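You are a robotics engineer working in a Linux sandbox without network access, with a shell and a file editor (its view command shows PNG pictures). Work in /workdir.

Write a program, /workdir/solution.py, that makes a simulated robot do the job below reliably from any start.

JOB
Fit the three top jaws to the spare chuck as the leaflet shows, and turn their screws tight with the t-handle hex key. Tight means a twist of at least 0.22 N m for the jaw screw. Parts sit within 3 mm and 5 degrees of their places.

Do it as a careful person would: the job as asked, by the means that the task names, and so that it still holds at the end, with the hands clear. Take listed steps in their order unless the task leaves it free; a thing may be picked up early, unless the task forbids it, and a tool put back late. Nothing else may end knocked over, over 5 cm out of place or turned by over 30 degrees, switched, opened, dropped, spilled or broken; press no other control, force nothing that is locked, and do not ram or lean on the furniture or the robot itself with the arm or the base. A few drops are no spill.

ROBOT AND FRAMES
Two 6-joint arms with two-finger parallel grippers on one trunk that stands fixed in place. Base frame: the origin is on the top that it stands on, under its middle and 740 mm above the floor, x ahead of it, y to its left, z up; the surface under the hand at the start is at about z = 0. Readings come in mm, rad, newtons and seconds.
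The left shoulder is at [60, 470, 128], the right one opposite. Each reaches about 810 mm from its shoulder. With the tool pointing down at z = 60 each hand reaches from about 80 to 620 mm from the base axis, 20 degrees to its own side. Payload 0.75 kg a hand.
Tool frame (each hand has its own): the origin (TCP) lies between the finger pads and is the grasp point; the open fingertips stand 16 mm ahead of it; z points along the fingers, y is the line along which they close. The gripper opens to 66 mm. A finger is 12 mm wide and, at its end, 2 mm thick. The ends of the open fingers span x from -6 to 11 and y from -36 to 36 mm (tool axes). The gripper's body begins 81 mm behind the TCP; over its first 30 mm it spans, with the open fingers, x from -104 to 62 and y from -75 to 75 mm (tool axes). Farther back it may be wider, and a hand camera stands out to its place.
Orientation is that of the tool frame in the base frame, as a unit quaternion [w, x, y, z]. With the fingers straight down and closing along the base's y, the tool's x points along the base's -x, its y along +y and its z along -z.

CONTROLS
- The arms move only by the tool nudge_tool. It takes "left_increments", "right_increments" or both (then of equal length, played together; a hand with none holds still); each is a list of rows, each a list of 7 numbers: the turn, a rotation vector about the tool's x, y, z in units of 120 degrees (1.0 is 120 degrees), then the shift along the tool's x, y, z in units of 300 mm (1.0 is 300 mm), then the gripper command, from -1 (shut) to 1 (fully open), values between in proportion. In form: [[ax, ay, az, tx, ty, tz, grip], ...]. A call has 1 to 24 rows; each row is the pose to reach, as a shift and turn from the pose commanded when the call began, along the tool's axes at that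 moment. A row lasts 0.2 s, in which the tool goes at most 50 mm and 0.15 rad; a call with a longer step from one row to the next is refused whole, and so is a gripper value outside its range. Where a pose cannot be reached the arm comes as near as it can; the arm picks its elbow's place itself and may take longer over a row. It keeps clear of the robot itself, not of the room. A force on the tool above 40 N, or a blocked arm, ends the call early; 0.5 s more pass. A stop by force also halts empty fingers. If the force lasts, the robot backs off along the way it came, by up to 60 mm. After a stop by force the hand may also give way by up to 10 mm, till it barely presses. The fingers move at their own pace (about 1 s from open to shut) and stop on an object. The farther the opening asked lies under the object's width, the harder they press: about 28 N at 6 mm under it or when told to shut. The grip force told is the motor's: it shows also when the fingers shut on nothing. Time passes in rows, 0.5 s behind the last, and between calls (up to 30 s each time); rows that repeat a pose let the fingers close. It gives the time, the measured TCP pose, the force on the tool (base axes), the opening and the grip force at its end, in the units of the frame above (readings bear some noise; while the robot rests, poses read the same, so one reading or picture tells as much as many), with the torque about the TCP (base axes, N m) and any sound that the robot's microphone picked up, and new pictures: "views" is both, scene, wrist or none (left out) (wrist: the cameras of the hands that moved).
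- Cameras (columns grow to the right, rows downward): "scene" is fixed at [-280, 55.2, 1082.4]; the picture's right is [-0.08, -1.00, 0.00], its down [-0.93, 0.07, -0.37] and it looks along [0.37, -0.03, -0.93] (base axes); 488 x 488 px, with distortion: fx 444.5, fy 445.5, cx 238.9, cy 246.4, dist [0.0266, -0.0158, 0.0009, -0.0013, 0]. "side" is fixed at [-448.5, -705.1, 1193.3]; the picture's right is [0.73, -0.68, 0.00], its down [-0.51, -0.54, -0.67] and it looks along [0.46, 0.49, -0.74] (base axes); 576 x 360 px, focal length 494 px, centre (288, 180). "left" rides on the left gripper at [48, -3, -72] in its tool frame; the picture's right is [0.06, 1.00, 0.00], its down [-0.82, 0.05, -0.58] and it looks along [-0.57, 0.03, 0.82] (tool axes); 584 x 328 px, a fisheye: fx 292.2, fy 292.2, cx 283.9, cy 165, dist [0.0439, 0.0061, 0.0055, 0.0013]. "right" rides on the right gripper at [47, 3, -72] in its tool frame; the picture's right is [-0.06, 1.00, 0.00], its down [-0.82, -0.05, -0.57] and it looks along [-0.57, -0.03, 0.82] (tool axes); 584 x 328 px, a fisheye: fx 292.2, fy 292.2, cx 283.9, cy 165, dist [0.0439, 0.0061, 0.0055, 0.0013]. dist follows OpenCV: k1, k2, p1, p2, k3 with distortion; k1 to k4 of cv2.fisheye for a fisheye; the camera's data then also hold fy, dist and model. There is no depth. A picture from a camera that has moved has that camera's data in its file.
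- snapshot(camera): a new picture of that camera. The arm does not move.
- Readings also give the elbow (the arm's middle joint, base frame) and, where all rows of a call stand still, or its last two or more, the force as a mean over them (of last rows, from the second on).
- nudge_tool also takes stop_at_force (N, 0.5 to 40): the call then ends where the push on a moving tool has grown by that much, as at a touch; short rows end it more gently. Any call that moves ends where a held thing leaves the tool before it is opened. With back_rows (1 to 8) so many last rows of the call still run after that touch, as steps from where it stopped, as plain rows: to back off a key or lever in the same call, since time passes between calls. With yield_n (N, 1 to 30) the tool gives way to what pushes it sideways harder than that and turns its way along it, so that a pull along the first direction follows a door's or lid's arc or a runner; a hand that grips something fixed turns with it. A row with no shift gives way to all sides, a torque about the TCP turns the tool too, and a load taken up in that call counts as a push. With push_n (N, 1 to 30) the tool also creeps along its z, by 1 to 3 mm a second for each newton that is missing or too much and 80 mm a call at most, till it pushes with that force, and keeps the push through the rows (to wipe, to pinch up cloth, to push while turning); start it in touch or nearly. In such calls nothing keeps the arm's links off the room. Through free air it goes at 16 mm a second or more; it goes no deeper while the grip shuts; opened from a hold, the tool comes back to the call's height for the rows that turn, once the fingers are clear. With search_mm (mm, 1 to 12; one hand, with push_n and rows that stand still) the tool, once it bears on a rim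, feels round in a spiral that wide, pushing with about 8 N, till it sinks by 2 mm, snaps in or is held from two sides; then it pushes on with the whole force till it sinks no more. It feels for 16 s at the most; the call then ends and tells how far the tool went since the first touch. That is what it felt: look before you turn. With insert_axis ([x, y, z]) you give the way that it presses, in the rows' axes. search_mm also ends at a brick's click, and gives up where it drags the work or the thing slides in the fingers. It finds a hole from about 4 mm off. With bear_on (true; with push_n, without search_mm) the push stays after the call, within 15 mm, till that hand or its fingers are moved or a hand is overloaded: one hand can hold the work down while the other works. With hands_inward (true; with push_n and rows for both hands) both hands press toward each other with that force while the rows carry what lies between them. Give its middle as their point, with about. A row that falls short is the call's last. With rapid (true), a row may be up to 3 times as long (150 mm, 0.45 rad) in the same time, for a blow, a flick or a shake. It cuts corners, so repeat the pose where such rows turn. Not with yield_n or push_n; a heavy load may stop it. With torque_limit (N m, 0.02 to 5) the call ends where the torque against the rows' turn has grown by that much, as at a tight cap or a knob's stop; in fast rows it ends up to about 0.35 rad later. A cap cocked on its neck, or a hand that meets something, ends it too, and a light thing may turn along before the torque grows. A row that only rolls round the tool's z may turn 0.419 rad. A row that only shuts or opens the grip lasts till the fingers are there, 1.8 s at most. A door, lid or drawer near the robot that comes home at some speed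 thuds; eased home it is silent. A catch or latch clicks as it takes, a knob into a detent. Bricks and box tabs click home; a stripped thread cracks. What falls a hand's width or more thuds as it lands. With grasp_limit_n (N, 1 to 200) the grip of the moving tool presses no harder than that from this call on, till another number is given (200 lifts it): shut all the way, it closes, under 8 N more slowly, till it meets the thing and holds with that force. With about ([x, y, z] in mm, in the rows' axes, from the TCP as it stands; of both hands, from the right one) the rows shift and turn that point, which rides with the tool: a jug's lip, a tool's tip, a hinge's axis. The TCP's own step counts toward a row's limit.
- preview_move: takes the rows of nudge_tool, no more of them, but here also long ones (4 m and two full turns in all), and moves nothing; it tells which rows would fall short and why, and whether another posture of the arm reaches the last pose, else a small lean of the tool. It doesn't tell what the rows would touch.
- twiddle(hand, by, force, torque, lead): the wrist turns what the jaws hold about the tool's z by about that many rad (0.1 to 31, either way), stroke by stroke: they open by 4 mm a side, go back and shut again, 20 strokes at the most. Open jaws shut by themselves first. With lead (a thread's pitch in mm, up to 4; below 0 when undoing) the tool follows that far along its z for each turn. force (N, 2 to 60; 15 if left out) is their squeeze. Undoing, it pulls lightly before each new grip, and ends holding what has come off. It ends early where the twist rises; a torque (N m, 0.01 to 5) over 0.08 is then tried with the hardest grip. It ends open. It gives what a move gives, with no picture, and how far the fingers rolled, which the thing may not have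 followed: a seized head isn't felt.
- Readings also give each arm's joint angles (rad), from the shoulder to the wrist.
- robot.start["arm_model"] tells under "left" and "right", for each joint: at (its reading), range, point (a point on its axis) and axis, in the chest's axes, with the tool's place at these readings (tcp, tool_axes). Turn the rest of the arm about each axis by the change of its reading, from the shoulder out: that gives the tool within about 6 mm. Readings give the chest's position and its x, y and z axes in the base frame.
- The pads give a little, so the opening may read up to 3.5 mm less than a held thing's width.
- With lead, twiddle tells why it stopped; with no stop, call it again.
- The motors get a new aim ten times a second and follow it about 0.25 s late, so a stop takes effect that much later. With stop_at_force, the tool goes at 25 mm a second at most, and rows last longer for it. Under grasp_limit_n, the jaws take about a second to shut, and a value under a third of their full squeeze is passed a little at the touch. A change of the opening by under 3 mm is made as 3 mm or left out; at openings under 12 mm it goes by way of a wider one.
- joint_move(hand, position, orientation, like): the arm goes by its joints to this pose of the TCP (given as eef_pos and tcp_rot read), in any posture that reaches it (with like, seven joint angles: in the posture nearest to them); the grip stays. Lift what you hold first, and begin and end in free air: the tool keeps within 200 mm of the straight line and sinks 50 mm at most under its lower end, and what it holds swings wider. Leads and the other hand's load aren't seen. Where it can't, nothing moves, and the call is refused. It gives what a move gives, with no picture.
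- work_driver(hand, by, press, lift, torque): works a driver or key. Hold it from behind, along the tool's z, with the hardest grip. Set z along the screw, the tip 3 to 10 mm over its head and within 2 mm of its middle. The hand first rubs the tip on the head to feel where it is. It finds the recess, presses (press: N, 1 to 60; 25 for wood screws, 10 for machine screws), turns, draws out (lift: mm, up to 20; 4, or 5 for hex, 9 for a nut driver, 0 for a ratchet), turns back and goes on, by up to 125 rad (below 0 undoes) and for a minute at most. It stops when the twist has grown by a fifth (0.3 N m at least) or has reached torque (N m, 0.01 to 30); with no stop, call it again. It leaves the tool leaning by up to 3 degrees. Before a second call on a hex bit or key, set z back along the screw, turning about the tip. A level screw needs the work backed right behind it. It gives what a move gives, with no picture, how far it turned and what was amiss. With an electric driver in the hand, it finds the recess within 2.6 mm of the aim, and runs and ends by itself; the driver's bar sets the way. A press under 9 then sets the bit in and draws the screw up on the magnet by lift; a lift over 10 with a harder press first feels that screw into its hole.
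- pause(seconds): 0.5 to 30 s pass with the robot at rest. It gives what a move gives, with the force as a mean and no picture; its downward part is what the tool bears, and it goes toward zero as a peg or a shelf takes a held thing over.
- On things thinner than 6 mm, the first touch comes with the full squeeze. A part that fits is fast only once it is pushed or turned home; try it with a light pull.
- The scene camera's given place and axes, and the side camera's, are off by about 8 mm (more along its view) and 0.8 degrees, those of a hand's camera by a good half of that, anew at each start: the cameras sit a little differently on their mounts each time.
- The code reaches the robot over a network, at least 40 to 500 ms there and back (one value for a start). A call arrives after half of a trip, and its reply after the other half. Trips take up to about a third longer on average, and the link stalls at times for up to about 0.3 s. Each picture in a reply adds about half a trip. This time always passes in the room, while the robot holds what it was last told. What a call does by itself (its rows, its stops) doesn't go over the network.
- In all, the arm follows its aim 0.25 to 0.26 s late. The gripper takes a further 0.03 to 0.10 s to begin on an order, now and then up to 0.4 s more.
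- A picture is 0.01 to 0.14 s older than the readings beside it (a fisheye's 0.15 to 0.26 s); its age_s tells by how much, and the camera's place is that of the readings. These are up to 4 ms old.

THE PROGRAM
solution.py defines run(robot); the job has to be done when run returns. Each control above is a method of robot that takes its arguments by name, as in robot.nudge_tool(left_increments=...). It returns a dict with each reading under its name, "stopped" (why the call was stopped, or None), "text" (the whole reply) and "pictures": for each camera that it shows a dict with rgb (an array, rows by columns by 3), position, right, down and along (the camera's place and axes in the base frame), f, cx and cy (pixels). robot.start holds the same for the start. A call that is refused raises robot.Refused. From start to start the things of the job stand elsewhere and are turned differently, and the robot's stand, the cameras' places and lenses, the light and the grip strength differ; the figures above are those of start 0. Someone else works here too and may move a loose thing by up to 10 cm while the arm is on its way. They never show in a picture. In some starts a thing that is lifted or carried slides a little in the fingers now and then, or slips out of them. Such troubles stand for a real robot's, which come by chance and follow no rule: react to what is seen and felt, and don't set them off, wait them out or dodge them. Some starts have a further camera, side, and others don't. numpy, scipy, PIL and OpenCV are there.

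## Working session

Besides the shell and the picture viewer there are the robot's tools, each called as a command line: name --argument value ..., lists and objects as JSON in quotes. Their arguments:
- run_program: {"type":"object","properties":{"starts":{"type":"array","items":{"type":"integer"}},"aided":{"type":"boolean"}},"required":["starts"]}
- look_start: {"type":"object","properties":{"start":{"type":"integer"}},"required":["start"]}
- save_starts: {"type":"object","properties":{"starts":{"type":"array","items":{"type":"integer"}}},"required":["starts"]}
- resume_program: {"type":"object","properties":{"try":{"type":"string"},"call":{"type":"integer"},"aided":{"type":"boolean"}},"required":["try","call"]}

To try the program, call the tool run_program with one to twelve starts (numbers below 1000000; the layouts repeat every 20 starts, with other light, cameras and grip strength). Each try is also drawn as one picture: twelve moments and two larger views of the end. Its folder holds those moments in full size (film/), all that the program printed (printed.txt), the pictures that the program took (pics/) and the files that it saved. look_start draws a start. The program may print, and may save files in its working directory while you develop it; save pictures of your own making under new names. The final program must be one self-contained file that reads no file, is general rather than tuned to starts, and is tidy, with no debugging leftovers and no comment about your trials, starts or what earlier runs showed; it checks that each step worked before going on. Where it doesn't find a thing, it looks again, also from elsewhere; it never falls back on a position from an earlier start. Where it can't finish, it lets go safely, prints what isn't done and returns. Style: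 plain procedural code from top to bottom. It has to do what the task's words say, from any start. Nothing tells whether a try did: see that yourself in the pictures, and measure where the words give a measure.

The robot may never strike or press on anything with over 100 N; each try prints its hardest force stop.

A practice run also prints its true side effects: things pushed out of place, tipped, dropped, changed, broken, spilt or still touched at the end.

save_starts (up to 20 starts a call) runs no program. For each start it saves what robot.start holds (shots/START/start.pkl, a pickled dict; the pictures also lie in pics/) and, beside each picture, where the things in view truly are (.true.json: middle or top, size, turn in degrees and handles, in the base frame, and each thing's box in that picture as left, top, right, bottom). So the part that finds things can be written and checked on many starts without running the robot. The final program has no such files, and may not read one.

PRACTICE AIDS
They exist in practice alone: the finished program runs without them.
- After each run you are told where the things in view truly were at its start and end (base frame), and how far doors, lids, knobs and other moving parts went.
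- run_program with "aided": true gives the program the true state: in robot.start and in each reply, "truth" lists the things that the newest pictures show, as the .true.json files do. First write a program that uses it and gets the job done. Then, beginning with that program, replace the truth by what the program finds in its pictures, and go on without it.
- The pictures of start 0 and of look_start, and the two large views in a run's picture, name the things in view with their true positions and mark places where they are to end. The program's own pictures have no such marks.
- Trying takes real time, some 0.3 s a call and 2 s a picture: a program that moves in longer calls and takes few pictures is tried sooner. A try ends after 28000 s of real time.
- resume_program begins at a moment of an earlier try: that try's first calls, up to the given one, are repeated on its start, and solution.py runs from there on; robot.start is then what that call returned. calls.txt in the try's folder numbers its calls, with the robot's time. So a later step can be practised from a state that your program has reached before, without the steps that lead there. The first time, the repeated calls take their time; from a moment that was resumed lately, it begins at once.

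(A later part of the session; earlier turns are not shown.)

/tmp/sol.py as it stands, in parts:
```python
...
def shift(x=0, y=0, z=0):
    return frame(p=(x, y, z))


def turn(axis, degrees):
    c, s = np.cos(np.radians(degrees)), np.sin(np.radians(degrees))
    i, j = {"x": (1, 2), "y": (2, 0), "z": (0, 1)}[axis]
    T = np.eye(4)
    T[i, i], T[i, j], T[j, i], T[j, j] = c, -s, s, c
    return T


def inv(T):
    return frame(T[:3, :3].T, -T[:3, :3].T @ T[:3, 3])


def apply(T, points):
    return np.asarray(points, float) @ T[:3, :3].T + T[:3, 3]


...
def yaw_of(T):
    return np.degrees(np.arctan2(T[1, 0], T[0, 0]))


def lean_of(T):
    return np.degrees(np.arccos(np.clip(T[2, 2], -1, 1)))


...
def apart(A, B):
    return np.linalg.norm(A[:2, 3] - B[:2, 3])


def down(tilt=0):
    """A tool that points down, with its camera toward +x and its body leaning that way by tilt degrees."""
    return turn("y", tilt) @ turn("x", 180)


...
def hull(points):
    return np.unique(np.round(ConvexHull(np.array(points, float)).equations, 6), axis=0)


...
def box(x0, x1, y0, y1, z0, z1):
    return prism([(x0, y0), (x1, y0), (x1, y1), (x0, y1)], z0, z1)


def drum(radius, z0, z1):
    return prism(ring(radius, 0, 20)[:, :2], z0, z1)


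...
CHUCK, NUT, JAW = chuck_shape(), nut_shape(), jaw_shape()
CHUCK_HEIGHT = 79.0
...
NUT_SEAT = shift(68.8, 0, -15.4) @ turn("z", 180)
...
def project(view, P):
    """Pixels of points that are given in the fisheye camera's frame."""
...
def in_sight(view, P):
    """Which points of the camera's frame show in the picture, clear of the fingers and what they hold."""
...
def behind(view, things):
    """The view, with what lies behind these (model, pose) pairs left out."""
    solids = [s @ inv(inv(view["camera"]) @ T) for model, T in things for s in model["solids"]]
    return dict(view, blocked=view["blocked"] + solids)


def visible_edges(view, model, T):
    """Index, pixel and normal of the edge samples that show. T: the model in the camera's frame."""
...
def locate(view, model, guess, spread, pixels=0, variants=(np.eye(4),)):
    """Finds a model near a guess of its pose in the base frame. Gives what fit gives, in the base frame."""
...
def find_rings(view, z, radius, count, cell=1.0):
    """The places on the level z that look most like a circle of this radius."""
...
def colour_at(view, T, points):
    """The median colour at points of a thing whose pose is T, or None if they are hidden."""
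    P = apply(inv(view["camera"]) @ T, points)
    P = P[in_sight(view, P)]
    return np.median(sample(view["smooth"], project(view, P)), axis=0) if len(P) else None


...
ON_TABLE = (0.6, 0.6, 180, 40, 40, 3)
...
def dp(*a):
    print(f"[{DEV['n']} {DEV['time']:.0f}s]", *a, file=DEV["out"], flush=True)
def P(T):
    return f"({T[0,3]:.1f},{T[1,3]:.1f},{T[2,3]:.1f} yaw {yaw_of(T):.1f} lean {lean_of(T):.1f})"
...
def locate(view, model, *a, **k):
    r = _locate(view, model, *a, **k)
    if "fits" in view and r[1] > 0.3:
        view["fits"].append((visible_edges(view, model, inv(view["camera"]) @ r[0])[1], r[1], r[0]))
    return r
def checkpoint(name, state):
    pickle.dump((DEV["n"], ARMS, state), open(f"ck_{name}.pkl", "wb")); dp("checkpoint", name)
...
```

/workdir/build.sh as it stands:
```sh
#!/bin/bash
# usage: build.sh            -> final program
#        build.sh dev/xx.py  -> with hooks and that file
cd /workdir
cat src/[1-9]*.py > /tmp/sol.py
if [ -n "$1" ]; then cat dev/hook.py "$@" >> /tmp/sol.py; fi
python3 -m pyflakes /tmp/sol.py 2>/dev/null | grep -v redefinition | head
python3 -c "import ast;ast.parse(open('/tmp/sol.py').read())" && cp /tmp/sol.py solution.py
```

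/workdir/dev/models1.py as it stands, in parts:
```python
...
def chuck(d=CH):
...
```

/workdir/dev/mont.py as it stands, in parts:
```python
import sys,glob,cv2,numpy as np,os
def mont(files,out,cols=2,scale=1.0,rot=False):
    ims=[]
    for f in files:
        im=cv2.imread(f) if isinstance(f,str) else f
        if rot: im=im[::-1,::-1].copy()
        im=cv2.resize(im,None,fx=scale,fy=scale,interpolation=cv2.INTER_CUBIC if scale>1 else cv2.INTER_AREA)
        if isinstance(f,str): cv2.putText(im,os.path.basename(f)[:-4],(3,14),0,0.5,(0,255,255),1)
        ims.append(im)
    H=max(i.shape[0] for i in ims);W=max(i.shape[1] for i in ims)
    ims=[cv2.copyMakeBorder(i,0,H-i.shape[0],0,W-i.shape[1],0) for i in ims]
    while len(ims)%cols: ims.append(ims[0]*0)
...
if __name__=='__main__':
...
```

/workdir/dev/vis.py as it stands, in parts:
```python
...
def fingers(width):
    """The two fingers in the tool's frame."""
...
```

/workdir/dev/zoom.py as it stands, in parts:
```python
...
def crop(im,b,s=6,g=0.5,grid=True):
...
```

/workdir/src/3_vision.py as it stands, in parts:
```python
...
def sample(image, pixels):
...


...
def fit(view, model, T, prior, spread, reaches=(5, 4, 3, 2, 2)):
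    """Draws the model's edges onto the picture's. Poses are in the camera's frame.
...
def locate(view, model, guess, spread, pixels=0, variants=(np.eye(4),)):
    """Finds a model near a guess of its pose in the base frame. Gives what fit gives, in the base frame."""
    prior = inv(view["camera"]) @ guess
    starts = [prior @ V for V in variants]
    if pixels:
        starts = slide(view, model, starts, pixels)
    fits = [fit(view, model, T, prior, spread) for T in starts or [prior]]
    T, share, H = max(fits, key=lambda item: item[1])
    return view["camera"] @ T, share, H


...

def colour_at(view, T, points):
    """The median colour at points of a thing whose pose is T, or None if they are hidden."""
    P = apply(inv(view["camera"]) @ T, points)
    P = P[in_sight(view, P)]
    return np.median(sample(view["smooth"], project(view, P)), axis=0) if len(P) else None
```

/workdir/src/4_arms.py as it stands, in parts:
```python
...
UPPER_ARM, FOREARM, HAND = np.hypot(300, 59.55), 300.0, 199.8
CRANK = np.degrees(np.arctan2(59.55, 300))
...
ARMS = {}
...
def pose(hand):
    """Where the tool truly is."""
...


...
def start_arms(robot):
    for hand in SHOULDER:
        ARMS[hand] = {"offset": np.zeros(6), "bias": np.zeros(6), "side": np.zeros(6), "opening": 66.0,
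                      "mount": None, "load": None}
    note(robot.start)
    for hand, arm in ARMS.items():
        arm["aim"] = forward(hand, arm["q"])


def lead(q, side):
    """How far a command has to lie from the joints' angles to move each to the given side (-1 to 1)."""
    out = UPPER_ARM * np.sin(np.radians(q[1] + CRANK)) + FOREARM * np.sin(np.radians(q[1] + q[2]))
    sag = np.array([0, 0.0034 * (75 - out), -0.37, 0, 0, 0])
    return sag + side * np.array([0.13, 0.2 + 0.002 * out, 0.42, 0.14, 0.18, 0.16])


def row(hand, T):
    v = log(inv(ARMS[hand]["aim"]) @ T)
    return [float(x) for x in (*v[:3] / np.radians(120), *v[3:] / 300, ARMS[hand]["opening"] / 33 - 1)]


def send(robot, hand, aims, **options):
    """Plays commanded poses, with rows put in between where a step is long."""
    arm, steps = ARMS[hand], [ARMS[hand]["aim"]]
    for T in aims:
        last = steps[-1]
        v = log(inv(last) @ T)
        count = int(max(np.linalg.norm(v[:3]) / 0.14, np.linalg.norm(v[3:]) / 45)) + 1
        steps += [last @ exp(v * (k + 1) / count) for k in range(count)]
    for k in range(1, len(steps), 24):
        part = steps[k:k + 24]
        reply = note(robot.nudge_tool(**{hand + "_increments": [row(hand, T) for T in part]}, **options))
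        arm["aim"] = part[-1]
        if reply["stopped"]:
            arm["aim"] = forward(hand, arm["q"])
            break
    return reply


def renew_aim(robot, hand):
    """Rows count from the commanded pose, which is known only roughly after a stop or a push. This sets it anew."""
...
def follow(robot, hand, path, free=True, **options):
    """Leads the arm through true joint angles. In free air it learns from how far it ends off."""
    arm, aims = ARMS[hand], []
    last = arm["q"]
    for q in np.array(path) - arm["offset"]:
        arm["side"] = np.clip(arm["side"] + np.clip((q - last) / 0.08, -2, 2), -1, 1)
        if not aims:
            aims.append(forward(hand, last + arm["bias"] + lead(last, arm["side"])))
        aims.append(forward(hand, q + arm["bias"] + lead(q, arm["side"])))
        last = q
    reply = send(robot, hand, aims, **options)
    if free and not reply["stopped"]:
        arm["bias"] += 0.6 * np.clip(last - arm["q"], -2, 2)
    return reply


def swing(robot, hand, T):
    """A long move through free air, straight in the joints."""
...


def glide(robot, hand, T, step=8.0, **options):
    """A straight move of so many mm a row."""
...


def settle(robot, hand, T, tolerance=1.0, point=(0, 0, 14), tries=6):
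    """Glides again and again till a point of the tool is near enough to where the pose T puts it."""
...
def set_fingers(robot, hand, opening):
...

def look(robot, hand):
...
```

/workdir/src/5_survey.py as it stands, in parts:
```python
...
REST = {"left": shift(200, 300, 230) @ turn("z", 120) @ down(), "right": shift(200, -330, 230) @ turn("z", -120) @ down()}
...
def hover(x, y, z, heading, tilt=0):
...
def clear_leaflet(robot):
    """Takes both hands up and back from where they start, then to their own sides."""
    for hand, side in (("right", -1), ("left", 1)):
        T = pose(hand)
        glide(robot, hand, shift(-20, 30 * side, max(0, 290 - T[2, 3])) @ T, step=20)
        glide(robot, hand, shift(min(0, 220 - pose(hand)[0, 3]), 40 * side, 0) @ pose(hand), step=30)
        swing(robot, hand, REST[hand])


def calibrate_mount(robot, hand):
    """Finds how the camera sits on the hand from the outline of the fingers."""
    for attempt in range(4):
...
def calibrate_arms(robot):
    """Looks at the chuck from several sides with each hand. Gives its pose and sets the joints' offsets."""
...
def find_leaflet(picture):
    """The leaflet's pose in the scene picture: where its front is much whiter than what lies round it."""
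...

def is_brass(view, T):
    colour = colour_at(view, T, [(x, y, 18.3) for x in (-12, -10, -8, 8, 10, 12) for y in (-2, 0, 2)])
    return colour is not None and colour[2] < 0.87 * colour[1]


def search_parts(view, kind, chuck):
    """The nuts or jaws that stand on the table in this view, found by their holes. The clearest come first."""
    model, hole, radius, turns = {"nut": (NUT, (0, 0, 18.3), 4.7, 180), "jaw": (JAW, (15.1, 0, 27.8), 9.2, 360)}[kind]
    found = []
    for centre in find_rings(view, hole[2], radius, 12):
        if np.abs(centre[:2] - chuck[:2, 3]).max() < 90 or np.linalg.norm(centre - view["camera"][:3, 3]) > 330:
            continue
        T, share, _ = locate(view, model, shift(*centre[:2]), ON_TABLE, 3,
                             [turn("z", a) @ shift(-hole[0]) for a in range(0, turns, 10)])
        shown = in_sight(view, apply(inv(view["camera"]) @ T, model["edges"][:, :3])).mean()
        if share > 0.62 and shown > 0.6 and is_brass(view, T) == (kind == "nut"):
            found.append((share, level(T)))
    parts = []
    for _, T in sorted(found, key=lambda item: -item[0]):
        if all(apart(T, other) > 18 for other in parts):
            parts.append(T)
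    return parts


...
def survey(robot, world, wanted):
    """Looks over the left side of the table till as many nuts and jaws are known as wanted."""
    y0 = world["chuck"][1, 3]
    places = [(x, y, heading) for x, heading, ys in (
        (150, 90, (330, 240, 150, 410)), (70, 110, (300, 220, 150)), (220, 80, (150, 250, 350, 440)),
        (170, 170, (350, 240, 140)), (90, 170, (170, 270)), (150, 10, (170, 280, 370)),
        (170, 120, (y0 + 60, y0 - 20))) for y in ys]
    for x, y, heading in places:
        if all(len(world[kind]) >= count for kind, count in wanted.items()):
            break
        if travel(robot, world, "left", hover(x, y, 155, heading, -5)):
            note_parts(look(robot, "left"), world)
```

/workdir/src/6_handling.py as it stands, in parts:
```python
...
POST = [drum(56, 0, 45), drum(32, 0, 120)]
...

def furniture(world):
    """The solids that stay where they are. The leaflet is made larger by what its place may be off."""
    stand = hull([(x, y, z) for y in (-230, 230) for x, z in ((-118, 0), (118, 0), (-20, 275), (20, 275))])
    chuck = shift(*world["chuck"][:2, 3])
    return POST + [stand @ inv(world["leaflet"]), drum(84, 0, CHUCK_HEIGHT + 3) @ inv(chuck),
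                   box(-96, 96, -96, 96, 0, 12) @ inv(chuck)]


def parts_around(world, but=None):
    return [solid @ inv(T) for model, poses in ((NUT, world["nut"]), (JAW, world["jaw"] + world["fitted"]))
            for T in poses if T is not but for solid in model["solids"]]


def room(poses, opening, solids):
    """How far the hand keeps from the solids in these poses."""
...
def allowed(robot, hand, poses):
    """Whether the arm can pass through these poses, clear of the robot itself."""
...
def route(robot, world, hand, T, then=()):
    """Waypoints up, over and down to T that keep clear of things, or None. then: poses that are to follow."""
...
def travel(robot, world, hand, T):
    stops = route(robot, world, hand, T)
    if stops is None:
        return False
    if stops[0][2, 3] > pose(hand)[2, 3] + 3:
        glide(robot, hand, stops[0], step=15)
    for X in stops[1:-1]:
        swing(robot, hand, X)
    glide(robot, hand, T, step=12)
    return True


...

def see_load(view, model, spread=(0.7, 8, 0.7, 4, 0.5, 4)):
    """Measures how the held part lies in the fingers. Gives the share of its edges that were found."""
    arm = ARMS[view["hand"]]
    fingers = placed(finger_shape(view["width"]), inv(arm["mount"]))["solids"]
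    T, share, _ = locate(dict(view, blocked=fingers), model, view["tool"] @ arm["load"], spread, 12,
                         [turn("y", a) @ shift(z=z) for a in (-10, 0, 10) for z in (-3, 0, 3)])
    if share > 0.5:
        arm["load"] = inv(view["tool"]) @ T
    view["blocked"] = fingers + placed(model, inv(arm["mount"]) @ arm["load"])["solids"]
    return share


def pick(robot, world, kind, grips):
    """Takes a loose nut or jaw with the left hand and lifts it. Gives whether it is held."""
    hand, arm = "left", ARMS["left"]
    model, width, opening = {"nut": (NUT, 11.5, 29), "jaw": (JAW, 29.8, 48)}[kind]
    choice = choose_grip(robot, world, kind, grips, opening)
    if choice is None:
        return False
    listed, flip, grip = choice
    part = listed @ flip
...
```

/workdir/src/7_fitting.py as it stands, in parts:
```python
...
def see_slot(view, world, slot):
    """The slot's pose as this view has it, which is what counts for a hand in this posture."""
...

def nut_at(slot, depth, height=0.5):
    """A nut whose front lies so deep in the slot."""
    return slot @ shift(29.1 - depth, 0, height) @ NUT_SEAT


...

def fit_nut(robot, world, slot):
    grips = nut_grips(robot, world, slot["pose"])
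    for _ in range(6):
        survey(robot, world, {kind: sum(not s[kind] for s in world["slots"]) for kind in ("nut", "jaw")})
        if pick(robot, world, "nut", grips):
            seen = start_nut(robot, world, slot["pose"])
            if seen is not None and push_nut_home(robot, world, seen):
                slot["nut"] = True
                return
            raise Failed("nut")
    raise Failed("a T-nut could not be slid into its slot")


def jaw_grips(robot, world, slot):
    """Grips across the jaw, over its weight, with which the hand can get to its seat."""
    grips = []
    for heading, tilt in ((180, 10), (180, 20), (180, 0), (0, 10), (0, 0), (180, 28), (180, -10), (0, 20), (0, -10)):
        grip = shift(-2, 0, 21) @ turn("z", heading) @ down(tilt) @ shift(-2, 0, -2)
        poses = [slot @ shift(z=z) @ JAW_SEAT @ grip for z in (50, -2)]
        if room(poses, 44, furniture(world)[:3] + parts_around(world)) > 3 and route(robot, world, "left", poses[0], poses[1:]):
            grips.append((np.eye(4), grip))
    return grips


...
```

```bash
cd /workdir; python3 - <<'E'
s=open('src/4_arms.py').read()
a=s.index('def lead('); b=s.index('def row(')
s=s[:a]+'''def lead(q, side):
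    """How far a command has to lie from the joints' angles to move each to the given side (-1 to 1)."""
    upper, fore, roll, bend = np.radians([q[1] + CRANK, q[1] + q[2], q[3], q[4]])
    out = UPPER_ARM * np.sin(upper) + FOREARM * np.sin(fore)
    sag = np.array([0, 0.0034 * (72 - out), -0.33, 0.4 * np.sin(fore) * np.sin(bend) * np.sin(roll),
                    -0.3 * (np.cos(fore) * np.sin(bend) + np.sin(fore) * np.cos(bend) * np.cos(roll)), 0])
    return sag + side * np.array([0.13, 0.38 + 0.0014 * out, 0.32, 0.14, 0.19, 0.15])


'''+s[b:]
s=s.replace('''        arm["aim"] = part[-1]
        if reply["stopped"]:
''','''        arm["aim"] = part[-1]
        if reply["stopped"] or "push_n" in options or "out of reach" in reply["text"]:
            arm["sure"] = False
''')
s=s.replace('arm["bias"] += 0.6 *','arm["bias"] += 0.35 *')
s=s.replace('"mount": None, "load": None}','"mount": None, "load": None, "sure": False}')
open('src/4_arms.py','w').write(s)
s=open('src/5_survey.py').read()
s=s.replace('''        swing(robot, hand, REST[hand])


def calibrate_mount''','''        swing(robot, hand, REST[hand])
        renew_aim(robot, hand)


def calibrate_mount''')
open('src/5_survey.py','w').write(s)
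s=open('src/6_handling.py').read()
s=s.replace('''    for X in stops[1:-1]:
        swing(robot, hand, X)
''','''    if not ARMS[hand]["sure"]:
        renew_aim(robot, hand)
    for X in stops[1:-1]:
        swing(robot, hand, X)
''')
open('src/6_handling.py','w').write(s)
E
cat > dev/r6.py <<'E'
def main(robot):
    start_arms(robot)
    world = {"leaflet": find_leaflet(robot.start["pictures"]["scene"])[1], "nut": [], "jaw": [], "fitted": []}
    clear_leaflet(robot)
    for h in ARMS:
        calibrate_mount(robot, h)
    world["chuck"] = chuck = calibrate_arms(robot)
    print("chuck", P(chuck), ARMS["left"]["offset"], ARMS["right"]["offset"])
    checkpoint("cal", world)
    for x, y, hd in ((150, 330, 90), (150, 240, 90), (150, 150, 90), (90, 300, 110), (90, 210, 110), (220, 150, 80), (220, 350, 80), (170, 240, 170), (90, 200, 170), (150, 280, 10)):
        if travel(robot, world, "left", hover(x, y, 155, hd, -5)): look(robot, "left")
    travel(robot, world, "left", REST["left"])
    y0 = chuck[1, 3]
    for x, y, z, hd, tilt in ((150, -240, 180, -170, 0), (160, -260, 180, -90, 0), (165, -250, 165, -180, 0), (180, -250, 140, 0, 0), (60, -240, 130, -170, 0), (50, -240, 90, -180, 0), (50, -200, 100, -90, 0), (60, -280, 70, -160, 10)):
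        if travel(robot, world, "right", hover(x, y + y0, z, hd, tilt)): look(robot, "right")
E
./build.sh dev/r6.py
```

```text
(no output)
```

run_program --starts '[2,5,11,14,17,23]' --aided true

```text
start 2: the program ran to its end; ended at 283 s after 168 calls; force stops 0; side effects: none; picture: runs/014_start2/film.png
truly, at the start (base frame, mm): t-nut middle [-1.0, 161.0, 9.0], turned -19.0 degrees; top jaw middle [284.0, 209.0, 20.0], turned 35.0 degrees; t-nut middle [60.0, 316.0, 9.0], turned 5.0 degrees; top jaw middle [217.0, 333.0, 20.0], turned 31.0 degrees; t-nut middle [56.0, 275.0, 9.0], turned 28.0 degrees; top jaw middle [207.0, 467.0, 20.0], turned 1.0 degrees; jaw screw middle [50.0, -95.0, 21.0], turned -90.0 degrees; jaw screw middle [50.0, -140.0, 21.0], turned -90.0 degrees; jaw screw middle [50.0, -185.0, 21.0], turned -90.0 degrees; t-handle hex key middle [180.0, -150.0, 57.0], turned -90.0 degrees
truly, at the end (base frame, mm): t-nut middle [-1.0, 161.0, 9.0], turned -19.0 degrees; top jaw middle [284.0, 209.0, 20.0], turned 35.0 degrees; t-nut middle [60.0, 316.0, 9.0], turned 5.0 degrees; top jaw middle [217.0, 333.0, 20.0], turned 31.0 degrees; t-nut middle [56.0, 275.0, 9.0], turned 28.0 degrees; top jaw middle [207.0, 467.0, 20.0], turned 1.0 degrees; jaw screw middle [50.0, -95.0, 21.0], turned -90.0 degrees; jaw screw middle [50.0, -140.0, 21.0], turned -90.0 degrees; jaw screw middle [50.0, -185.0, 21.0], turned -90.0 degrees; t-handle hex key middle [180.0, -150.0, 57.0], turned -90.0 degrees; leaflet middle [465.0, 13.0, 133.0], turned -100.0 degrees
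chuck (162.3,101.0,79.0 yaw -60.6 lean 0.0) [-0.5 -0.   0.2  0.8 -1.2 -1.1] [-1.5  0.  -0.1  2.7  1.  -0.3]
calls 168 time 282 cpu 10

start 5: the program ran to its end; ended at 265 s after 156 calls; force stops 0; side effects: none; picture: runs/014_start5/film.png
truly, at the start (base frame, mm): t-nut middle [85.0, 201.0, 9.0], turned 8.0 degrees; top jaw middle [178.0, 188.0, 20.0], turned 0.0 degrees; t-nut middle [61.0, 160.0, 9.0], turned -19.0 degrees; top jaw middle [159.0, 254.0, 20.0], turned -6.0 degrees; t-nut middle [-2.0, 218.0, 9.0], turned -21.0 degrees; top jaw middle [135.0, 339.0, 20.0], turned -22.0 degrees; jaw screw middle [50.0, -195.0, 21.0], turned -90.0 degrees; jaw screw middle [50.0, -240.0, 21.0], turned -90.0 degrees; jaw screw middle [50.0, -285.0, 21.0], turned -90.0 degrees; leaflet middle [380.0, 65.0, 133.0], turned -81.0 degrees; t-handle hex key middle [180.0, -250.0, 57.0], turned -90.0 degrees
truly, at the end (base frame, mm): t-nut middle [85.0, 201.0, 9.0], turned 8.0 degrees; top jaw middle [178.0, 188.0, 20.0], turned 0.0 degrees; t-nut middle [61.0, 160.0, 9.0], turned -19.0 degrees; top jaw middle [159.0, 254.0, 20.0], turned -6.0 degrees; t-nut middle [-2.0, 218.0, 9.0], turned -21.0 degrees; top jaw middle [135.0, 339.0, 20.0], turned -22.0 degrees; jaw screw middle [50.0, -195.0, 21.0], turned -90.0 degrees; jaw screw middle [50.0, -240.0, 21.0], turned -90.0 degrees; jaw screw middle [50.0, -285.0, 21.0], turned -90.0 degrees; t-handle hex key middle [180.0, -250.0, 57.0], turned -90.0 degrees; leaflet middle [380.0, 65.0, 133.0], turned -81.0 degrees
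chuck (165.6,-0.2,79.0 yaw -59.1 lean 0.0) [ 1.8 -0.4  0.1 -3.   0.6 -1.2] [ 1.  -0.2  0.3 -0.5 -3.1  0.8]
calls 156 time 264 cpu 5

start 11: the program ran to its end; ended at 207 s after 158 calls; force stops 0; side effects: none; picture: runs/014_start11/film.png
truly, at the start (base frame, mm): t-nut middle [32.0, 86.0, 9.0], turned 23.0 degrees; top jaw middle [239.0, 88.0, 20.0], turned 7.0 degrees; t-nut middle [135.0, 244.0, 9.0], turned -15.0 degrees; top jaw middle [176.0, 154.0, 20.0], turned 26.0 degrees; t-nut middle [-5.0, 285.0, 9.0], turned -33.0 degrees; top jaw middle [139.0, 325.0, 20.0], turned -29.0 degrees; jaw screw middle [50.0, -245.0, 21.0], turned -90.0 degrees; jaw screw middle [50.0, -290.0, 21.0], turned -90.0 degrees; jaw screw middle [50.0, -335.0, 21.0], turned -90.0 degrees; leaflet middle [451.0, 41.0, 133.0], turned -102.0 degrees; t-handle hex key middle [180.0, -300.0, 57.0], turned -90.0 degrees
truly, at the end (base frame, mm): t-nut middle [32.0, 86.0, 9.0], turned 23.0 degrees; top jaw middle [239.0, 88.0, 20.0], turned 7.0 degrees; t-nut middle [135.0, 244.0, 9.0], turned -15.0 degrees; top jaw middle [176.0, 154.0, 20.0], turned 26.0 degrees; t-nut middle [-5.0, 285.0, 9.0], turned -33.0 degrees; top jaw middle [139.0, 325.0, 20.0], turned -29.0 degrees; jaw screw middle [50.0, -245.0, 21.0], turned -90.0 degrees; jaw screw middle [50.0, -290.0, 21.0], turned -90.0 degrees; jaw screw middle [50.0, -335.0, 21.0], turned -90.0 degrees; t-handle hex key middle [180.0, -300.0, 57.0], turned -90.0 degrees; leaflet middle [451.0, 41.0, 133.0], turned -102.0 degrees
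chuck (153.0,-50.6,79.0 yaw -60.0 lean 0.0) [-0.1  0.3 -0.2  0.4  2.3 -0.6] [ 0.8  0.3  0.2 -1.7  0.8 -1. ]
calls 158 time 207 cpu 5

start 14: the program ran to its end; ended at 266 s after 159 calls; force stops 0; side effects: none; picture: runs/014_start14/film.png
truly, at the start (base frame, mm): t-nut middle [0.0, 116.0, 9.0], turned 17.0 degrees; top jaw middle [296.0, 223.0, 20.0], turned -19.0 degrees; t-nut middle [-4.0, 181.0, 9.0], turned -18.0 degrees; top jaw middle [271.0, 322.0, 20.0], turned -27.0 degrees; t-nut middle [10.0, 258.0, 9.0], turned 8.0 degrees; top jaw middle [130.0, 335.0, 20.0], turned 8.0 degrees; jaw screw middle [50.0, -145.0, 21.0], turned -90.0 degrees; jaw screw middle [50.0, -190.0, 21.0], turned -90.0 degrees; jaw screw middle [50.0, -235.0, 21.0], turned -90.0 degrees; t-handle hex key middle [180.0, -200.0, 57.0], turned -90.0 degrees; leaflet middle [387.0, -59.0, 133.0], turned -106.0 degrees
truly, at the end (base frame, mm): t-nut middle [0.0, 116.0, 9.0], turned 17.0 degrees; top jaw middle [296.0, 223.0, 20.0], turned -19.0 degrees; t-nut middle [-4.0, 181.0, 9.0], turned -18.0 degrees; top jaw middle [271.0, 322.0, 20.0], turned -27.0 degrees; t-nut middle [10.0, 258.0, 9.0], turned 8.0 degrees; top jaw middle [130.0, 335.0, 20.0], turned 8.0 degrees; jaw screw middle [50.0, -145.0, 21.0], turned -90.0 degrees; jaw screw middle [50.0, -190.0, 21.0], turned -90.0 degrees; jaw screw middle [50.0, -235.0, 21.0], turned -90.0 degrees; t-handle hex key middle [180.0, -200.0, 57.0], turned -90.0 degrees; leaflet middle [387.0, -59.0, 133.0], turned -106.0 degrees
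chuck (157.6,48.4,79.0 yaw 59.6 lean 0.0) [-0.6  0.  -0.1 -0.3 -0.8 -0.5] [ 0.1  1.1 -0.8 -2.4  3.3 -0.1]
calls 159 time 265 cpu 7

start 17: the program ran to its end; ended at 221 s after 154 calls; force stops 0; side effects: none; picture: runs/014_start17/film.png
truly, at the start (base frame, mm): t-nut middle [140.0, 154.0, 9.0], turned -33.0 degrees; top jaw middle [257.0, 171.0, 20.0], turned 5.0 degrees; t-nut middle [62.0, 185.0, 9.0], turned 28.0 degrees; top jaw middle [259.0, 245.0, 20.0], turned -30.0 degrees; t-nut middle [118.0, 355.0, 9.0], turned 30.0 degrees; top jaw middle [175.0, 238.0, 20.0], turned -3.0 degrees; jaw screw middle [50.0, -195.0, 21.0], turned -90.0 degrees; jaw screw middle [50.0, -240.0, 21.0], turned -90.0 degrees; jaw screw middle [50.0, -285.0, 21.0], turned -90.0 degrees; leaflet middle [420.0, -114.0, 133.0], turned -77.0 degrees; t-handle hex key middle [180.0, -250.0, 57.0], turned -90.0 degrees
truly, at the end (base frame, mm): t-nut middle [140.0, 154.0, 9.0], turned -33.0 degrees; top jaw middle [257.0, 171.0, 20.0], turned 5.0 degrees; t-nut middle [62.0, 185.0, 9.0], turned 28.0 degrees; top jaw middle [259.0, 245.0, 20.0], turned -30.0 degrees; t-nut middle [118.0, 355.0, 9.0], turned 30.0 degrees; top jaw middle [175.0, 238.0, 20.0], turned -3.0 degrees; jaw screw middle [50.0, -195.0, 21.0], turned -90.0 degrees; jaw screw middle [50.0, -240.0, 21.0], turned -90.0 degrees; jaw screw middle [50.0, -285.0, 21.0], turned -90.0 degrees; t-handle hex key middle [180.0, -250.0, 57.0], turned -90.0 degrees; leaflet middle [420.0, -114.0, 133.0], turned -77.0 degrees
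chuck (160.1,1.8,79.0 yaw -59.3 lean 0.0) [ 1.3  0.3  0.3 -0.9  2.1 -3.5] [-0.4  0.3 -0.   2.  -0.3  1.7]
calls 154 time 221 cpu 5

start 23: the program ran to its end; ended at 247 s after 168 calls; force stops 0; side effects: none; picture: runs/014_start23/film.png
truly, at the start (base frame, mm): t-nut middle [160.0, 207.0, 9.0], turned 13.0 degrees; top jaw middle [229.0, 132.0, 20.0], turned -8.0 degrees; t-nut middle [0.0, 224.0, 9.0], turned -16.0 degrees; top jaw middle [142.0, 150.0, 20.0], turned 10.0 degrees; t-nut middle [36.0, 330.0, 9.0], turned 13.0 degrees; top jaw middle [106.0, 296.0, 20.0], turned -4.0 degrees; jaw screw middle [50.0, -195.0, 21.0], turned -90.0 degrees; jaw screw middle [50.0, -240.0, 21.0], turned -90.0 degrees; jaw screw middle [50.0, -285.0, 21.0], turned -90.0 degrees; t-handle hex key middle [180.0, -250.0, 57.0], turned -90.0 degrees
truly, at the end (base frame, mm): t-nut middle [160.0, 207.0, 9.0], turned 13.0 degrees; top jaw middle [229.0, 132.0, 20.0], turned -8.0 degrees; t-nut middle [0.0, 224.0, 9.0], turned -16.0 degrees; top jaw middle [142.0, 150.0, 20.0], turned 10.0 degrees; t-nut middle [36.0, 330.0, 9.0], turned 13.0 degrees; top jaw middle [106.0, 296.0, 20.0], turned -4.0 degrees; jaw screw middle [50.0, -195.0, 21.0], turned -90.0 degrees; jaw screw middle [50.0, -240.0, 21.0], turned -90.0 degrees; jaw screw middle [50.0, -285.0, 21.0], turned -90.0 degrees; t-handle hex key middle [180.0, -250.0, 57.0], turned -90.0 degrees; leaflet middle [404.0, 18.0, 133.0], turned -83.0 degrees
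chuck (158.0,0.1,79.0 yaw -59.6 lean 0.0) [ 0.8 -0.8  0.4 -1.7  0.7  0.2] [ 0.9 -0.3  0.1 -0.1 -1.6 -0.4]
calls 168 time 247 cpu 6
```

```bash
cd /workdir; cat > dev/off.py <<'E'
import pickle,sys,json,glob,time,numpy as np
exec(''.join(open(f).read() for f in sorted(glob.glob('src/[1-9]*.py'))))
np.set_printoptions(precision=2,suppress=True,linewidth=200)
sys.path.insert(0,'dev')
from mont import mont
def views(run):
    V=pickle.load(open(f'runs/{run}/views.pkl','rb'))
    for v in V: v['smooth']=cv2.GaussianBlur(v['rgb'].astype(np.float32),(0,0),.6)
    return V
def ck(run,name): return pickle.load(open(f'runs/{run}/ck_{name}.pkl','rb'))
def truth(run):
    s=int(run.split('start')[1])%20; out={}
    for f in glob.glob(f'shots/{s}/pics/*.true.json'):
        for t in json.load(open(f))['things']: out[t['name'],tuple(t['centre'])]=t
    return list(out.values())
def P(T): return f"({T[0,3]:.1f},{T[1,3]:.1f},{T[2,3]:.1f} yaw {yaw_of(T):.1f} lean {lean_of(T):.1f})"
def draw(v,items,s=2,g=.7,crop=None):
    im=cv2.resize((255*(v['rgb'][:,:,::-1]/255.)**g).astype(np.uint8),None,fx=s,fy=s,interpolation=cv2.INTER_CUBIC)
    for k,(m,T) in enumerate(items):
        for p in visible_edges(v,m,inv(v['camera'])@T)[1]: cv2.circle(im,tuple(int(x) for x in np.round(((p+.5)*s-.5)*16)),int(16*max(.7,s*.28)),[(0,255,0),(0,0,255),(255,0,255),(255,255,0)][k%4],-1,cv2.LINE_AA,4)
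    if crop is not None:
        u,w=np.array(crop[:2])*s; r=int(crop[2]*s); im=np.pad(im,((r,r),(r,r),(0,0)))[int(w):int(w)+2*r,int(u):int(u)+2*r]
    return np.ascontiguousarray(im)
E
cat > dev/s1.py <<'E'
exec(open('dev/off.py').read())
ims=[]
for run in ['014_start%d'%s for s in (2,5,11,14,17,23)]+['012_start8','010_start0']:
    n,arms,w=ck(run,'cal' if run[2]!='0' else 'survey'); th=truth(run)
    V=[v for v in views(run) if v['hand']=='left' and v['n']>50 and v['tool'][2,3]>140][:10]
    rows=[]
    for v in V:
        for t in th:
            if t['name']!='t-nut': continue
            T=shift(*t['centre'][:2])@turn('z',t['yaw'])
            if in_sight(v,apply(inv(v['camera'])@T,NUT['edges'][:,:3])).mean()<.9 or np.linalg.norm(T[:3,3]-v['camera'][:3,3])>330: continue
            T,sh,_=locate(v,NUT,T,ON_TABLE,16,[shift(z=z) for z in (-3,0,3)])
            c=colour_at(v,T,[(x,y,18.3) for x in (-12,-10,-8,8,10,12) for y in (-2,0,2)])
            R=find_rings(v,18.3,4.7,60); d=[np.linalg.norm(r[:2]-T[:2,3]) for r in R]; k=int(np.argmin(d))
            rows.append((sh,k,d[k],c[1]/c[0],c[2]/c[1]))
            if len(rows)<=12: ims.append(draw(v,[],2,crop=(*project(v,apply(inv(v['camera'])@T,(0,0,9))),35)))
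    while len(ims)%12: ims.append(ims[-1]*0)
    r=np.array(rows); print(run,'share',r[:,0],'\n  rank',r[:,1].astype(int),'dist',r[:,2].round(0).astype(int),'\n  g/r',r[:,3].mean().round(2),'b/g',r[:,4].min().round(2),r[:,4].max().round(2))
mont(ims,'v/a.png',12)
E
python3 dev/s1.py
```

```text
014_start2 share [0.85 0.92 0.82 0.81 0.81 0.83 0.82] 
  rank [1 1 1 0 1 0 2] dist [1 1 1 1 1 1 0] 
  g/r 0.92 b/g 0.61 0.72
014_start5 share [0.86 0.85 0.9  0.88 0.79 0.75 0.92 0.83 0.89 0.93 0.88 0.72 0.7  0.91 0.89] 
  rank [2 3 2 1 1 3 1 2 1 3 2 4 0 4 3] dist [1 1 0 0 1 1 0 0 0 1 1 1 1 0 1] 
  g/r 0.94 b/g 0.61 0.98
014_start11 share [0.82 0.83 0.79 0.86 0.86 0.77 0.87 0.8  0.78] 
  rank [1 2 2 1 1 0 0 3 2] dist [1 0 1 1 0 0 0 1 1] 
  g/r 0.86 b/g 0.59 0.66
014_start14 share [0.92 0.84 0.92 0.89 0.87 0.88 0.86 0.82 0.83] 
  rank [ 0  0  2  1  0 10  0  2  1] dist [1 1 1 1 0 2 1 1 1] 
  g/r 0.9 b/g 0.62 0.67
014_start17 share [0.78 0.83 0.79 0.68 0.79 0.68 0.8  0.78 0.71 0.79 0.85 0.89 0.86 0.72 0.73 0.69 0.89 0.83 0.83] 
  rank [2 1 0 2 2 1 0 3 2 1 1 2 0 1 0 3 1 1 2] dist [1 1 1 1 1 1 0 0 1 0 1 1 1 0 0 0 1 1 1] 
  g/r 0.91 b/g 0.65 0.74
014_start23 share [0.68 0.84 0.8  0.82 0.74 0.81 0.78 0.64 0.86 0.79 0.83 0.77 0.72 0.81] 
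  rank [2 1 1 2 1 1 2 0 3 1 2 2 4 3] dist [ 2  1  1  0  1  0  2  1 11  0  1  0  1  0] 
  g/r 0.9 b/g 0.61 0.71
012_start8 share [0.92 0.9  0.91 0.8  0.88 0.89 0.83 0.88 0.9 ] 
  rank [ 1  1  1  0  5  1  2 51  0] dist [ 2  1  1  0  1  2  2 12  2] 
  g/r 0.96 b/g 0.69 0.79
010_start0 share [0.8  0.76 0.73 0.84 0.65 0.79 0.75 0.76 0.79 0.71 0.89 0.79 0.83 0.61 0.73] 
  rank [1 2 2 2 1 0 0 2 1 1 2 3 1 1 2] dist [1 0 1 0 1 1 0 2 1 1 1 1 0 1 1] 
  g/r 0.89 b/g 0.66 0.72
```

View /workdir/v/a.png

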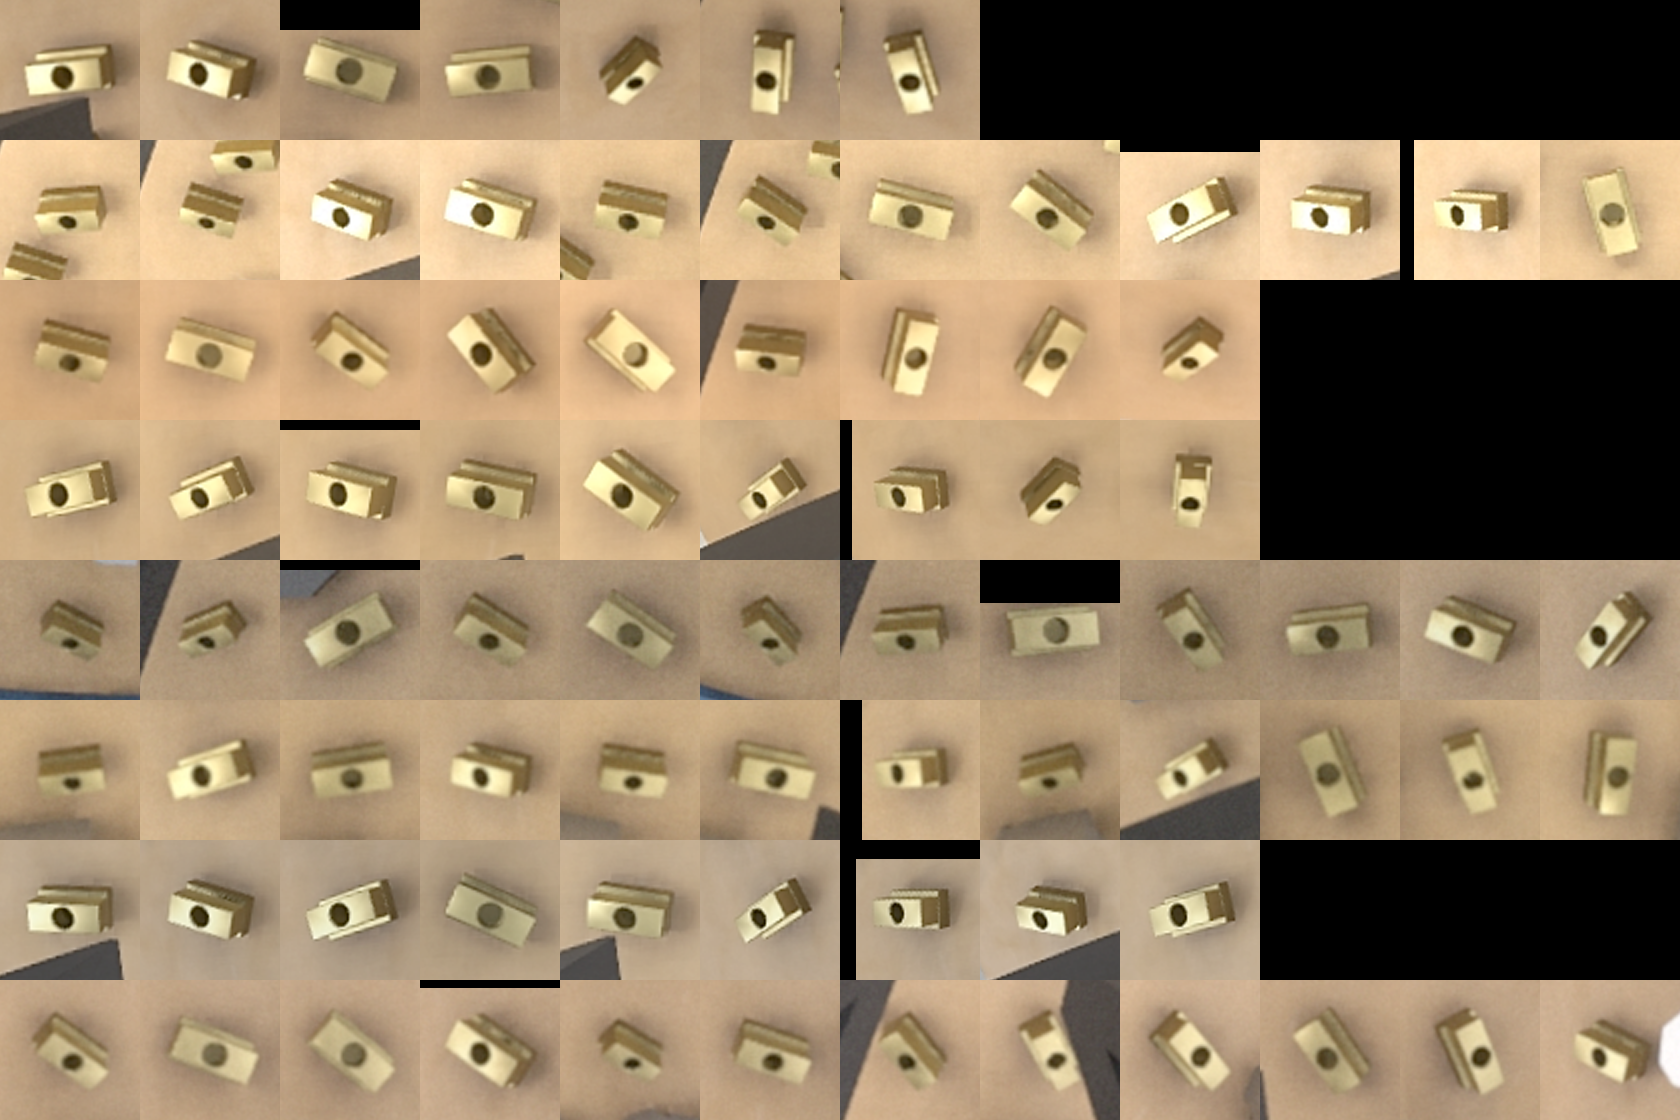

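```bash
cd /workdir; python3 - <<'E'
s=open('src/3_vision.py').read()
s=s.replace('''    fits = [fit(view, model, T, prior, spread) for T in starts or [prior]]
''','''    fits = [fit(view, model, T, prior @ turn("z", yaw_of(inv(prior) @ T) if spread[2] > 45 else 0), spread)
            for T in starts or [prior]]
''')
a=s.index('def colour_at')
s=s[:a]+'''def colours(view, T, points):
    """The colours at points of a thing whose pose is T."""
    return sample(view["smooth"], project(view, apply(inv(view["camera"]) @ T, points))) + 1


'''
open('src/3_vision.py','w').write(s)
s=open('src/5_survey.py').read()
a=s.index('def is_brass'); b=s.index('def search_parts')
s=s[:a]+'''def is_brass(view, T):
    rgb = colours(view, T, [(x, y, z) for x in (-12, -8, 8, 12) for y in (-3, 3) for z in (3, 10, 17)])
    return np.percentile(rgb[:, 2] / rgb[:, 1], 35) < 0.82 and np.median(rgb[:, 1]) > 35


'''+s[b:]
s=s.replace('is_brass(view, T) == (kind == "nut")','(kind == "jaw" or is_brass(view, T))')
open('src/5_survey.py','w').write(s)
E
cat > dev/s2.py <<'E'
exec(open('dev/off.py').read())
for run in ['014_start%d'%s for s in (2,5,11,14,17,23)]+['012_start8','010_start0']:
    n,arms,w=ck(run,'cal' if run[2]!='0' else 'survey'); th=truth(run)
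    V=[v for v in views(run) if v['hand']=='left' and v['n']>50 and v['tool'][2,3]>140][:10]
    out={'nut':[],'jaw':[]}; t0=time.time()
    for v in V:
      for kind,name,M in (('nut','t-nut',NUT),('jaw','top jaw',JAW)):
        F=search_parts(v,kind,w['chuck']); s=''
        tt=[t for t in th if t['name']==name]
        for t in tt:
            T=shift(*t['centre'][:2])@turn('z',t['yaw'])
            vis=in_sight(v,apply(inv(v['camera'])@T,M['edges'][:,:3])).mean()>.9 and np.linalg.norm(T[:3,3]-v['camera'][:3,3])<330
            hit=[f for f in F if apart(f,T)<14 and abs((yaw_of(f)-t['yaw']+90)%(180 if kind=='nut' else 360)-90)<8]
            s+='o' if hit else '-' if vis else '.'
            F=[f for f in F if not any(f is h for h in hit)]
        out[kind].append(s+''.join('X'+P(f) for f in F))
    print(run,round(time.time()-t0),'\n  ',*out['nut'],'\n  ',*out['jaw'])
E
python3 dev/s2.py
```

```text
014_start2 7 
   .o. ... o.. .oo o.. ... ... ... .o. ooo 
   .o. ... ... .o. ... ... oo. o.. o.. ...
014_start5 9 
   oo. o.o .o. oo. ooo ooo o.. ... oo. o.o 
   ooo oo. o.. ooo .o. o.. ooo oo. ooo ooo
014_start11 10 
   .oo .oo ... .oo .o. ... .o. .o. oo. .oo 
   .oo oo. .o. .oo oo. oo. .o. .o. ooo ooo
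014_start14 8 
   ... ..o oo. ..o .o. oo. ... ... ... ooo 
   .oo o.. ... .oo .o. ... ooo o.. o.o ..o
014_start17 9 
   ooo o.. oo. ooo oo. oo. o.o o.. ooo ooo 
   o.o .oo o.. o.o .oo o.. ooo ooo ooo ..o
014_start23 9 
   o.o oo. ... o.. o.. .o. o.- o.. o.. ooo 
   ooo oo. -o. .oo .o. oo. .o. .o. -oo o.o
012_start8 9 
   ..o .o. o.. ... ..o oo. o.. oo. .-o ... 
   ooo oo. o.. .o. ooo ooo .o. o.. oo. ooo
010_start0 8 
   .oo .o. o.. .oo ooo oo. o.. o.. .o. .oo 
   ooo oo. oo. ... ooo .oo oo. oo. o.. ooo
```

```bash
cd /workdir; python3 - <<'E'
s=open('src/5_survey.py').read()
a=s.index('    places = [(x, y, heading)'); b=s.index('    for x, y, heading in places')
s=s[:a]+'''    places = [(150, 280, 10), (170, 240, 170), (150, 330, 90), (90, 210, 110), (220, 350, 80), (150, 180, 10),
              (220, 170, 80), (160, 370, 170), (220, 440, 80), (170, 380, 10), (170, 140, 170), (80, 290, 110),
              (110, 120, 60), (170, y0 + 40, 120), (170, y0 - 40, 120)]
'''+s[b:]
open('src/5_survey.py','w').write(s)
s=open('src/7_fitting.py').read()
a=s.index('def nut_at'); b=s.index('def fit_nut')
s=s[:a]+'''def nut_at(slot, depth, side=0, height=0, cant=0):
    """A nut whose lower left front corner lies so deep in the slot. Canted (0 to 1), that corner leads."""
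    corner = shift(15, 8.3, 0)
    return (slot @ NUT_SEAT @ shift(depth - 29.1, side, height) @ corner @ turn("z", -7 * cant) @ turn("y", -10 * cant)
            @ inv(corner))


def nut_corner(slot, T):
    """Depth, side and height of that corner for a nut whose pose is T."""
    return apply(inv(nut_at(slot, 0)) @ T, (15, 8.3, 0)) - (15, 8.3, 0)


def nut_grips(robot, world, slot):
    """Grips by the back of the neck, from either end, with which the hand can get to the slot."""
    grips = []
    for tilt in (20, 27, 33, 38, 10):
        grip = shift(-4, 0, 10.7) @ down(tilt) @ shift(-8.3, 0, -13.8)
        poses = [nut_at(slot, *place) @ grip for place in ((-7, 0, 20, 1), (-7, 0, -1, 1), (16, 0, 0, 0))]
        if room(poses, 24, [leaflet_solid(world)]) > 0 and route(robot, world, "left", poses[0], poses[1:]):
            grips += [(turn("z", flip), grip) for flip in (0, 180)]
    return grips


def start_nut(robot, world, slot):
    """Slides the held nut into the slot as far as the fingers allow. Gives the slot's pose, or None.

    The leading corner goes into the open middle of the slot's mouth and is then drawn to its floor and wall.
    """
    hand, arm = "left", ARMS["left"]

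    def tool(*place):
        return nut_at(slot, *place) @ inv(arm["load"])

    def corner():
        return nut_corner(slot, pose(hand) @ arm["load"])

    if not travel(robot, world, hand, tool(-6, -1.5, 20, 1)):
        return None
    for attempt in range(8):
        view = look(robot, hand)
        if see_load(view, NUT) < 0.5 or not allowed(robot, hand, [tool(-4, -1.5, 3, 1), tool(14)]):
            return None
        slot = see_slot(view, world, slot)
        dp("corner", corner(), P(inv(arm["load"])), P(slot))
        settle(robot, hand, tool(-3.5, -1.5, 3, 1), 1.4, apply(arm["load"], (15, 8.3, 0)), 1 if attempt == 0 else 6)
        if attempt == 0:
            continue
        dp("  settled", corner())
        glide(robot, hand, tool(4, -1.5, 3, 1), step=1.5, free=False)
        dp("  touch", corner())
        glide(robot, hand, tool(6, 3, -3, 1), step=1, free=False)
        dp("  drawn", corner())
        if corner()[0] > 2.5:
            glide(robot, hand, tool(11, 1, -1, 0.3), step=1.5, free=False)
            dp("  in", corner())
            glide(robot, hand, tool(17, 0, 0, 0), step=1.5, free=False)
            dp("  home", corner())
            view = look(robot, hand)
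            see_load(behind(view, [(CHUCK, slot)]), NUT)
            dp("  seen", corner(), P(inv(arm["load"])))
            if corner()[0] > 8 and np.abs(corner()[1:]).max() < 2.5:
                return slot
        glide(robot, hand, shift(*slot[:3, 0] * (corner()[0] + 5)) @ pose(hand), step=2)
    return None


def see_nut(view, slot):
    """How deep the nut lies in the slot, or None if it does not show there."""
    guess = nut_at(slot, 20)
    T, share, _ = locate(behind(view, [(CHUCK, slot)]), NUT, guess, (1.5, 3, 2, 20, 0.6, 0.5), 3,
                         [shift(x) for x in range(-12, 11, 2)])
    top = colours(view, T, [(x, y, 18.3) for x in (-12, -8, 8, 12) for y in (-3, 3)])
    dp("see_nut", round(share, 2), nut_corner(slot, T), np.median(top, 0))
    return nut_corner(slot, T)[0] if share > 0.45 and np.median(top[:, 1]) > 50 else None


def push_nut_home(robot, world, slot):
    """Lets go of the nut and pushes it to the slot's end with the shut fingers."""
    hand, arm = "left", ARMS["left"]
    depth = nut_corner(slot, pose(hand) @ arm["load"])[0]
    tilt = 180 - lean_of(inv(arm["load"])) - 8
    pusher = shift(-15 - 7.3 * np.tan(np.radians(tilt + 11.3)), 0, 11) @ down(tilt) @ shift(-8.3, 0, -13.8)
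    set_fingers(robot, hand, 25)
    arm["load"] = None
    glide(robot, hand, nut_at(slot, depth - 4, 0, 2) @ pusher, step=3)
    settle(robot, hand, nut_at(slot, depth - 4) @ pusher, 1.7, tries=3)
    set_fingers(robot, hand, 0)
    for beyond in (6, 9, 12):
        glide(robot, hand, nut_at(slot, 29.1 + beyond) @ pusher, step=2, free=False)
        dp("pushed", nut_corner(slot, pose(hand) @ inv(pusher)))
        glide(robot, hand, nut_at(slot, 24) @ pusher, step=3)
        glide(robot, hand, nut_at(slot, 36, 0, 16) @ pusher @ shift(z=-5), step=5) if False else None
        view = look(robot, hand)
        slot = see_slot(view, world, slot)
        depth = see_nut(view, slot)
        if depth is None or depth > 28.4:
            break
    glide(robot, hand, shift(z=40) @ pose(hand))
    return depth is not None and depth > 28.4


'''+s[b:]
s=s.replace('''        glide(robot, hand, nut_at(slot, 36, 0, 16) @ pusher @ shift(z=-5), step=5) if False else None
''','')
s=s.replace('furniture(world)[:3] +','[leaflet_solid(world)] +')
open('src/7_fitting.py','w').write(s)
s=open('src/6_handling.py').read()
a=s.index('def furniture'); b=s.index('def parts_around')
s=s[:a]+'''def leaflet_solid(world):
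    """The leaflet, made larger by what its place may be off."""
    return hull([(x, y, z) for y in (-230, 230) for x, z in ((-118, 0), (118, 0), (-20, 275), (20, 275))]) @ inv(world["leaflet"])


def furniture(world):
    chuck = inv(shift(*world["chuck"][:2, 3]))
    return POST + [leaflet_solid(world), drum(84, 0, CHUCK_HEIGHT + 3) @ chuck, box(-96, 96, -96, 96, 0, 12) @ chuck]


'''+s[b:]
a=s.index('def see_load'); b=s.index('def pick(')
s=s[:a]+'''def see_load(view, model, spread=(0.7, 15, 0.7, 5, 0.5, 5)):
    """Measures how the held part lies in the fingers, and adds it to what blocks the view.

    Gives the share of its edges that were found.
    """
    arm = ARMS[view["hand"]]
    pads = np.array([3.4, 0, 10])
    swung = [inv(arm["load"]) @ shift(*pads) @ turn("y", a) @ shift(*-pads) @ arm["load"] @ shift(z=z)
             for a in range(-30, 31, 6) for z in (-3, 0, 3)]
    T, share, _ = locate(view, model, view["tool"] @ arm["load"], spread)
    if share < 0.7:
        T, share, _ = max((T, share, None), locate(view, model, view["tool"] @ arm["load"], spread, 20, swung),
                          key=lambda item: item[1])
    if share > 0.5:
        arm["load"] = inv(view["tool"]) @ T
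    view["blocked"] = behind(view, [(model, view["tool"] @ arm["load"])])["blocked"]
    return share


'''+s[b:]
open('src/6_handling.py','w').write(s)
E
./build.sh dev/r4.py
```

```text
(no output)
```

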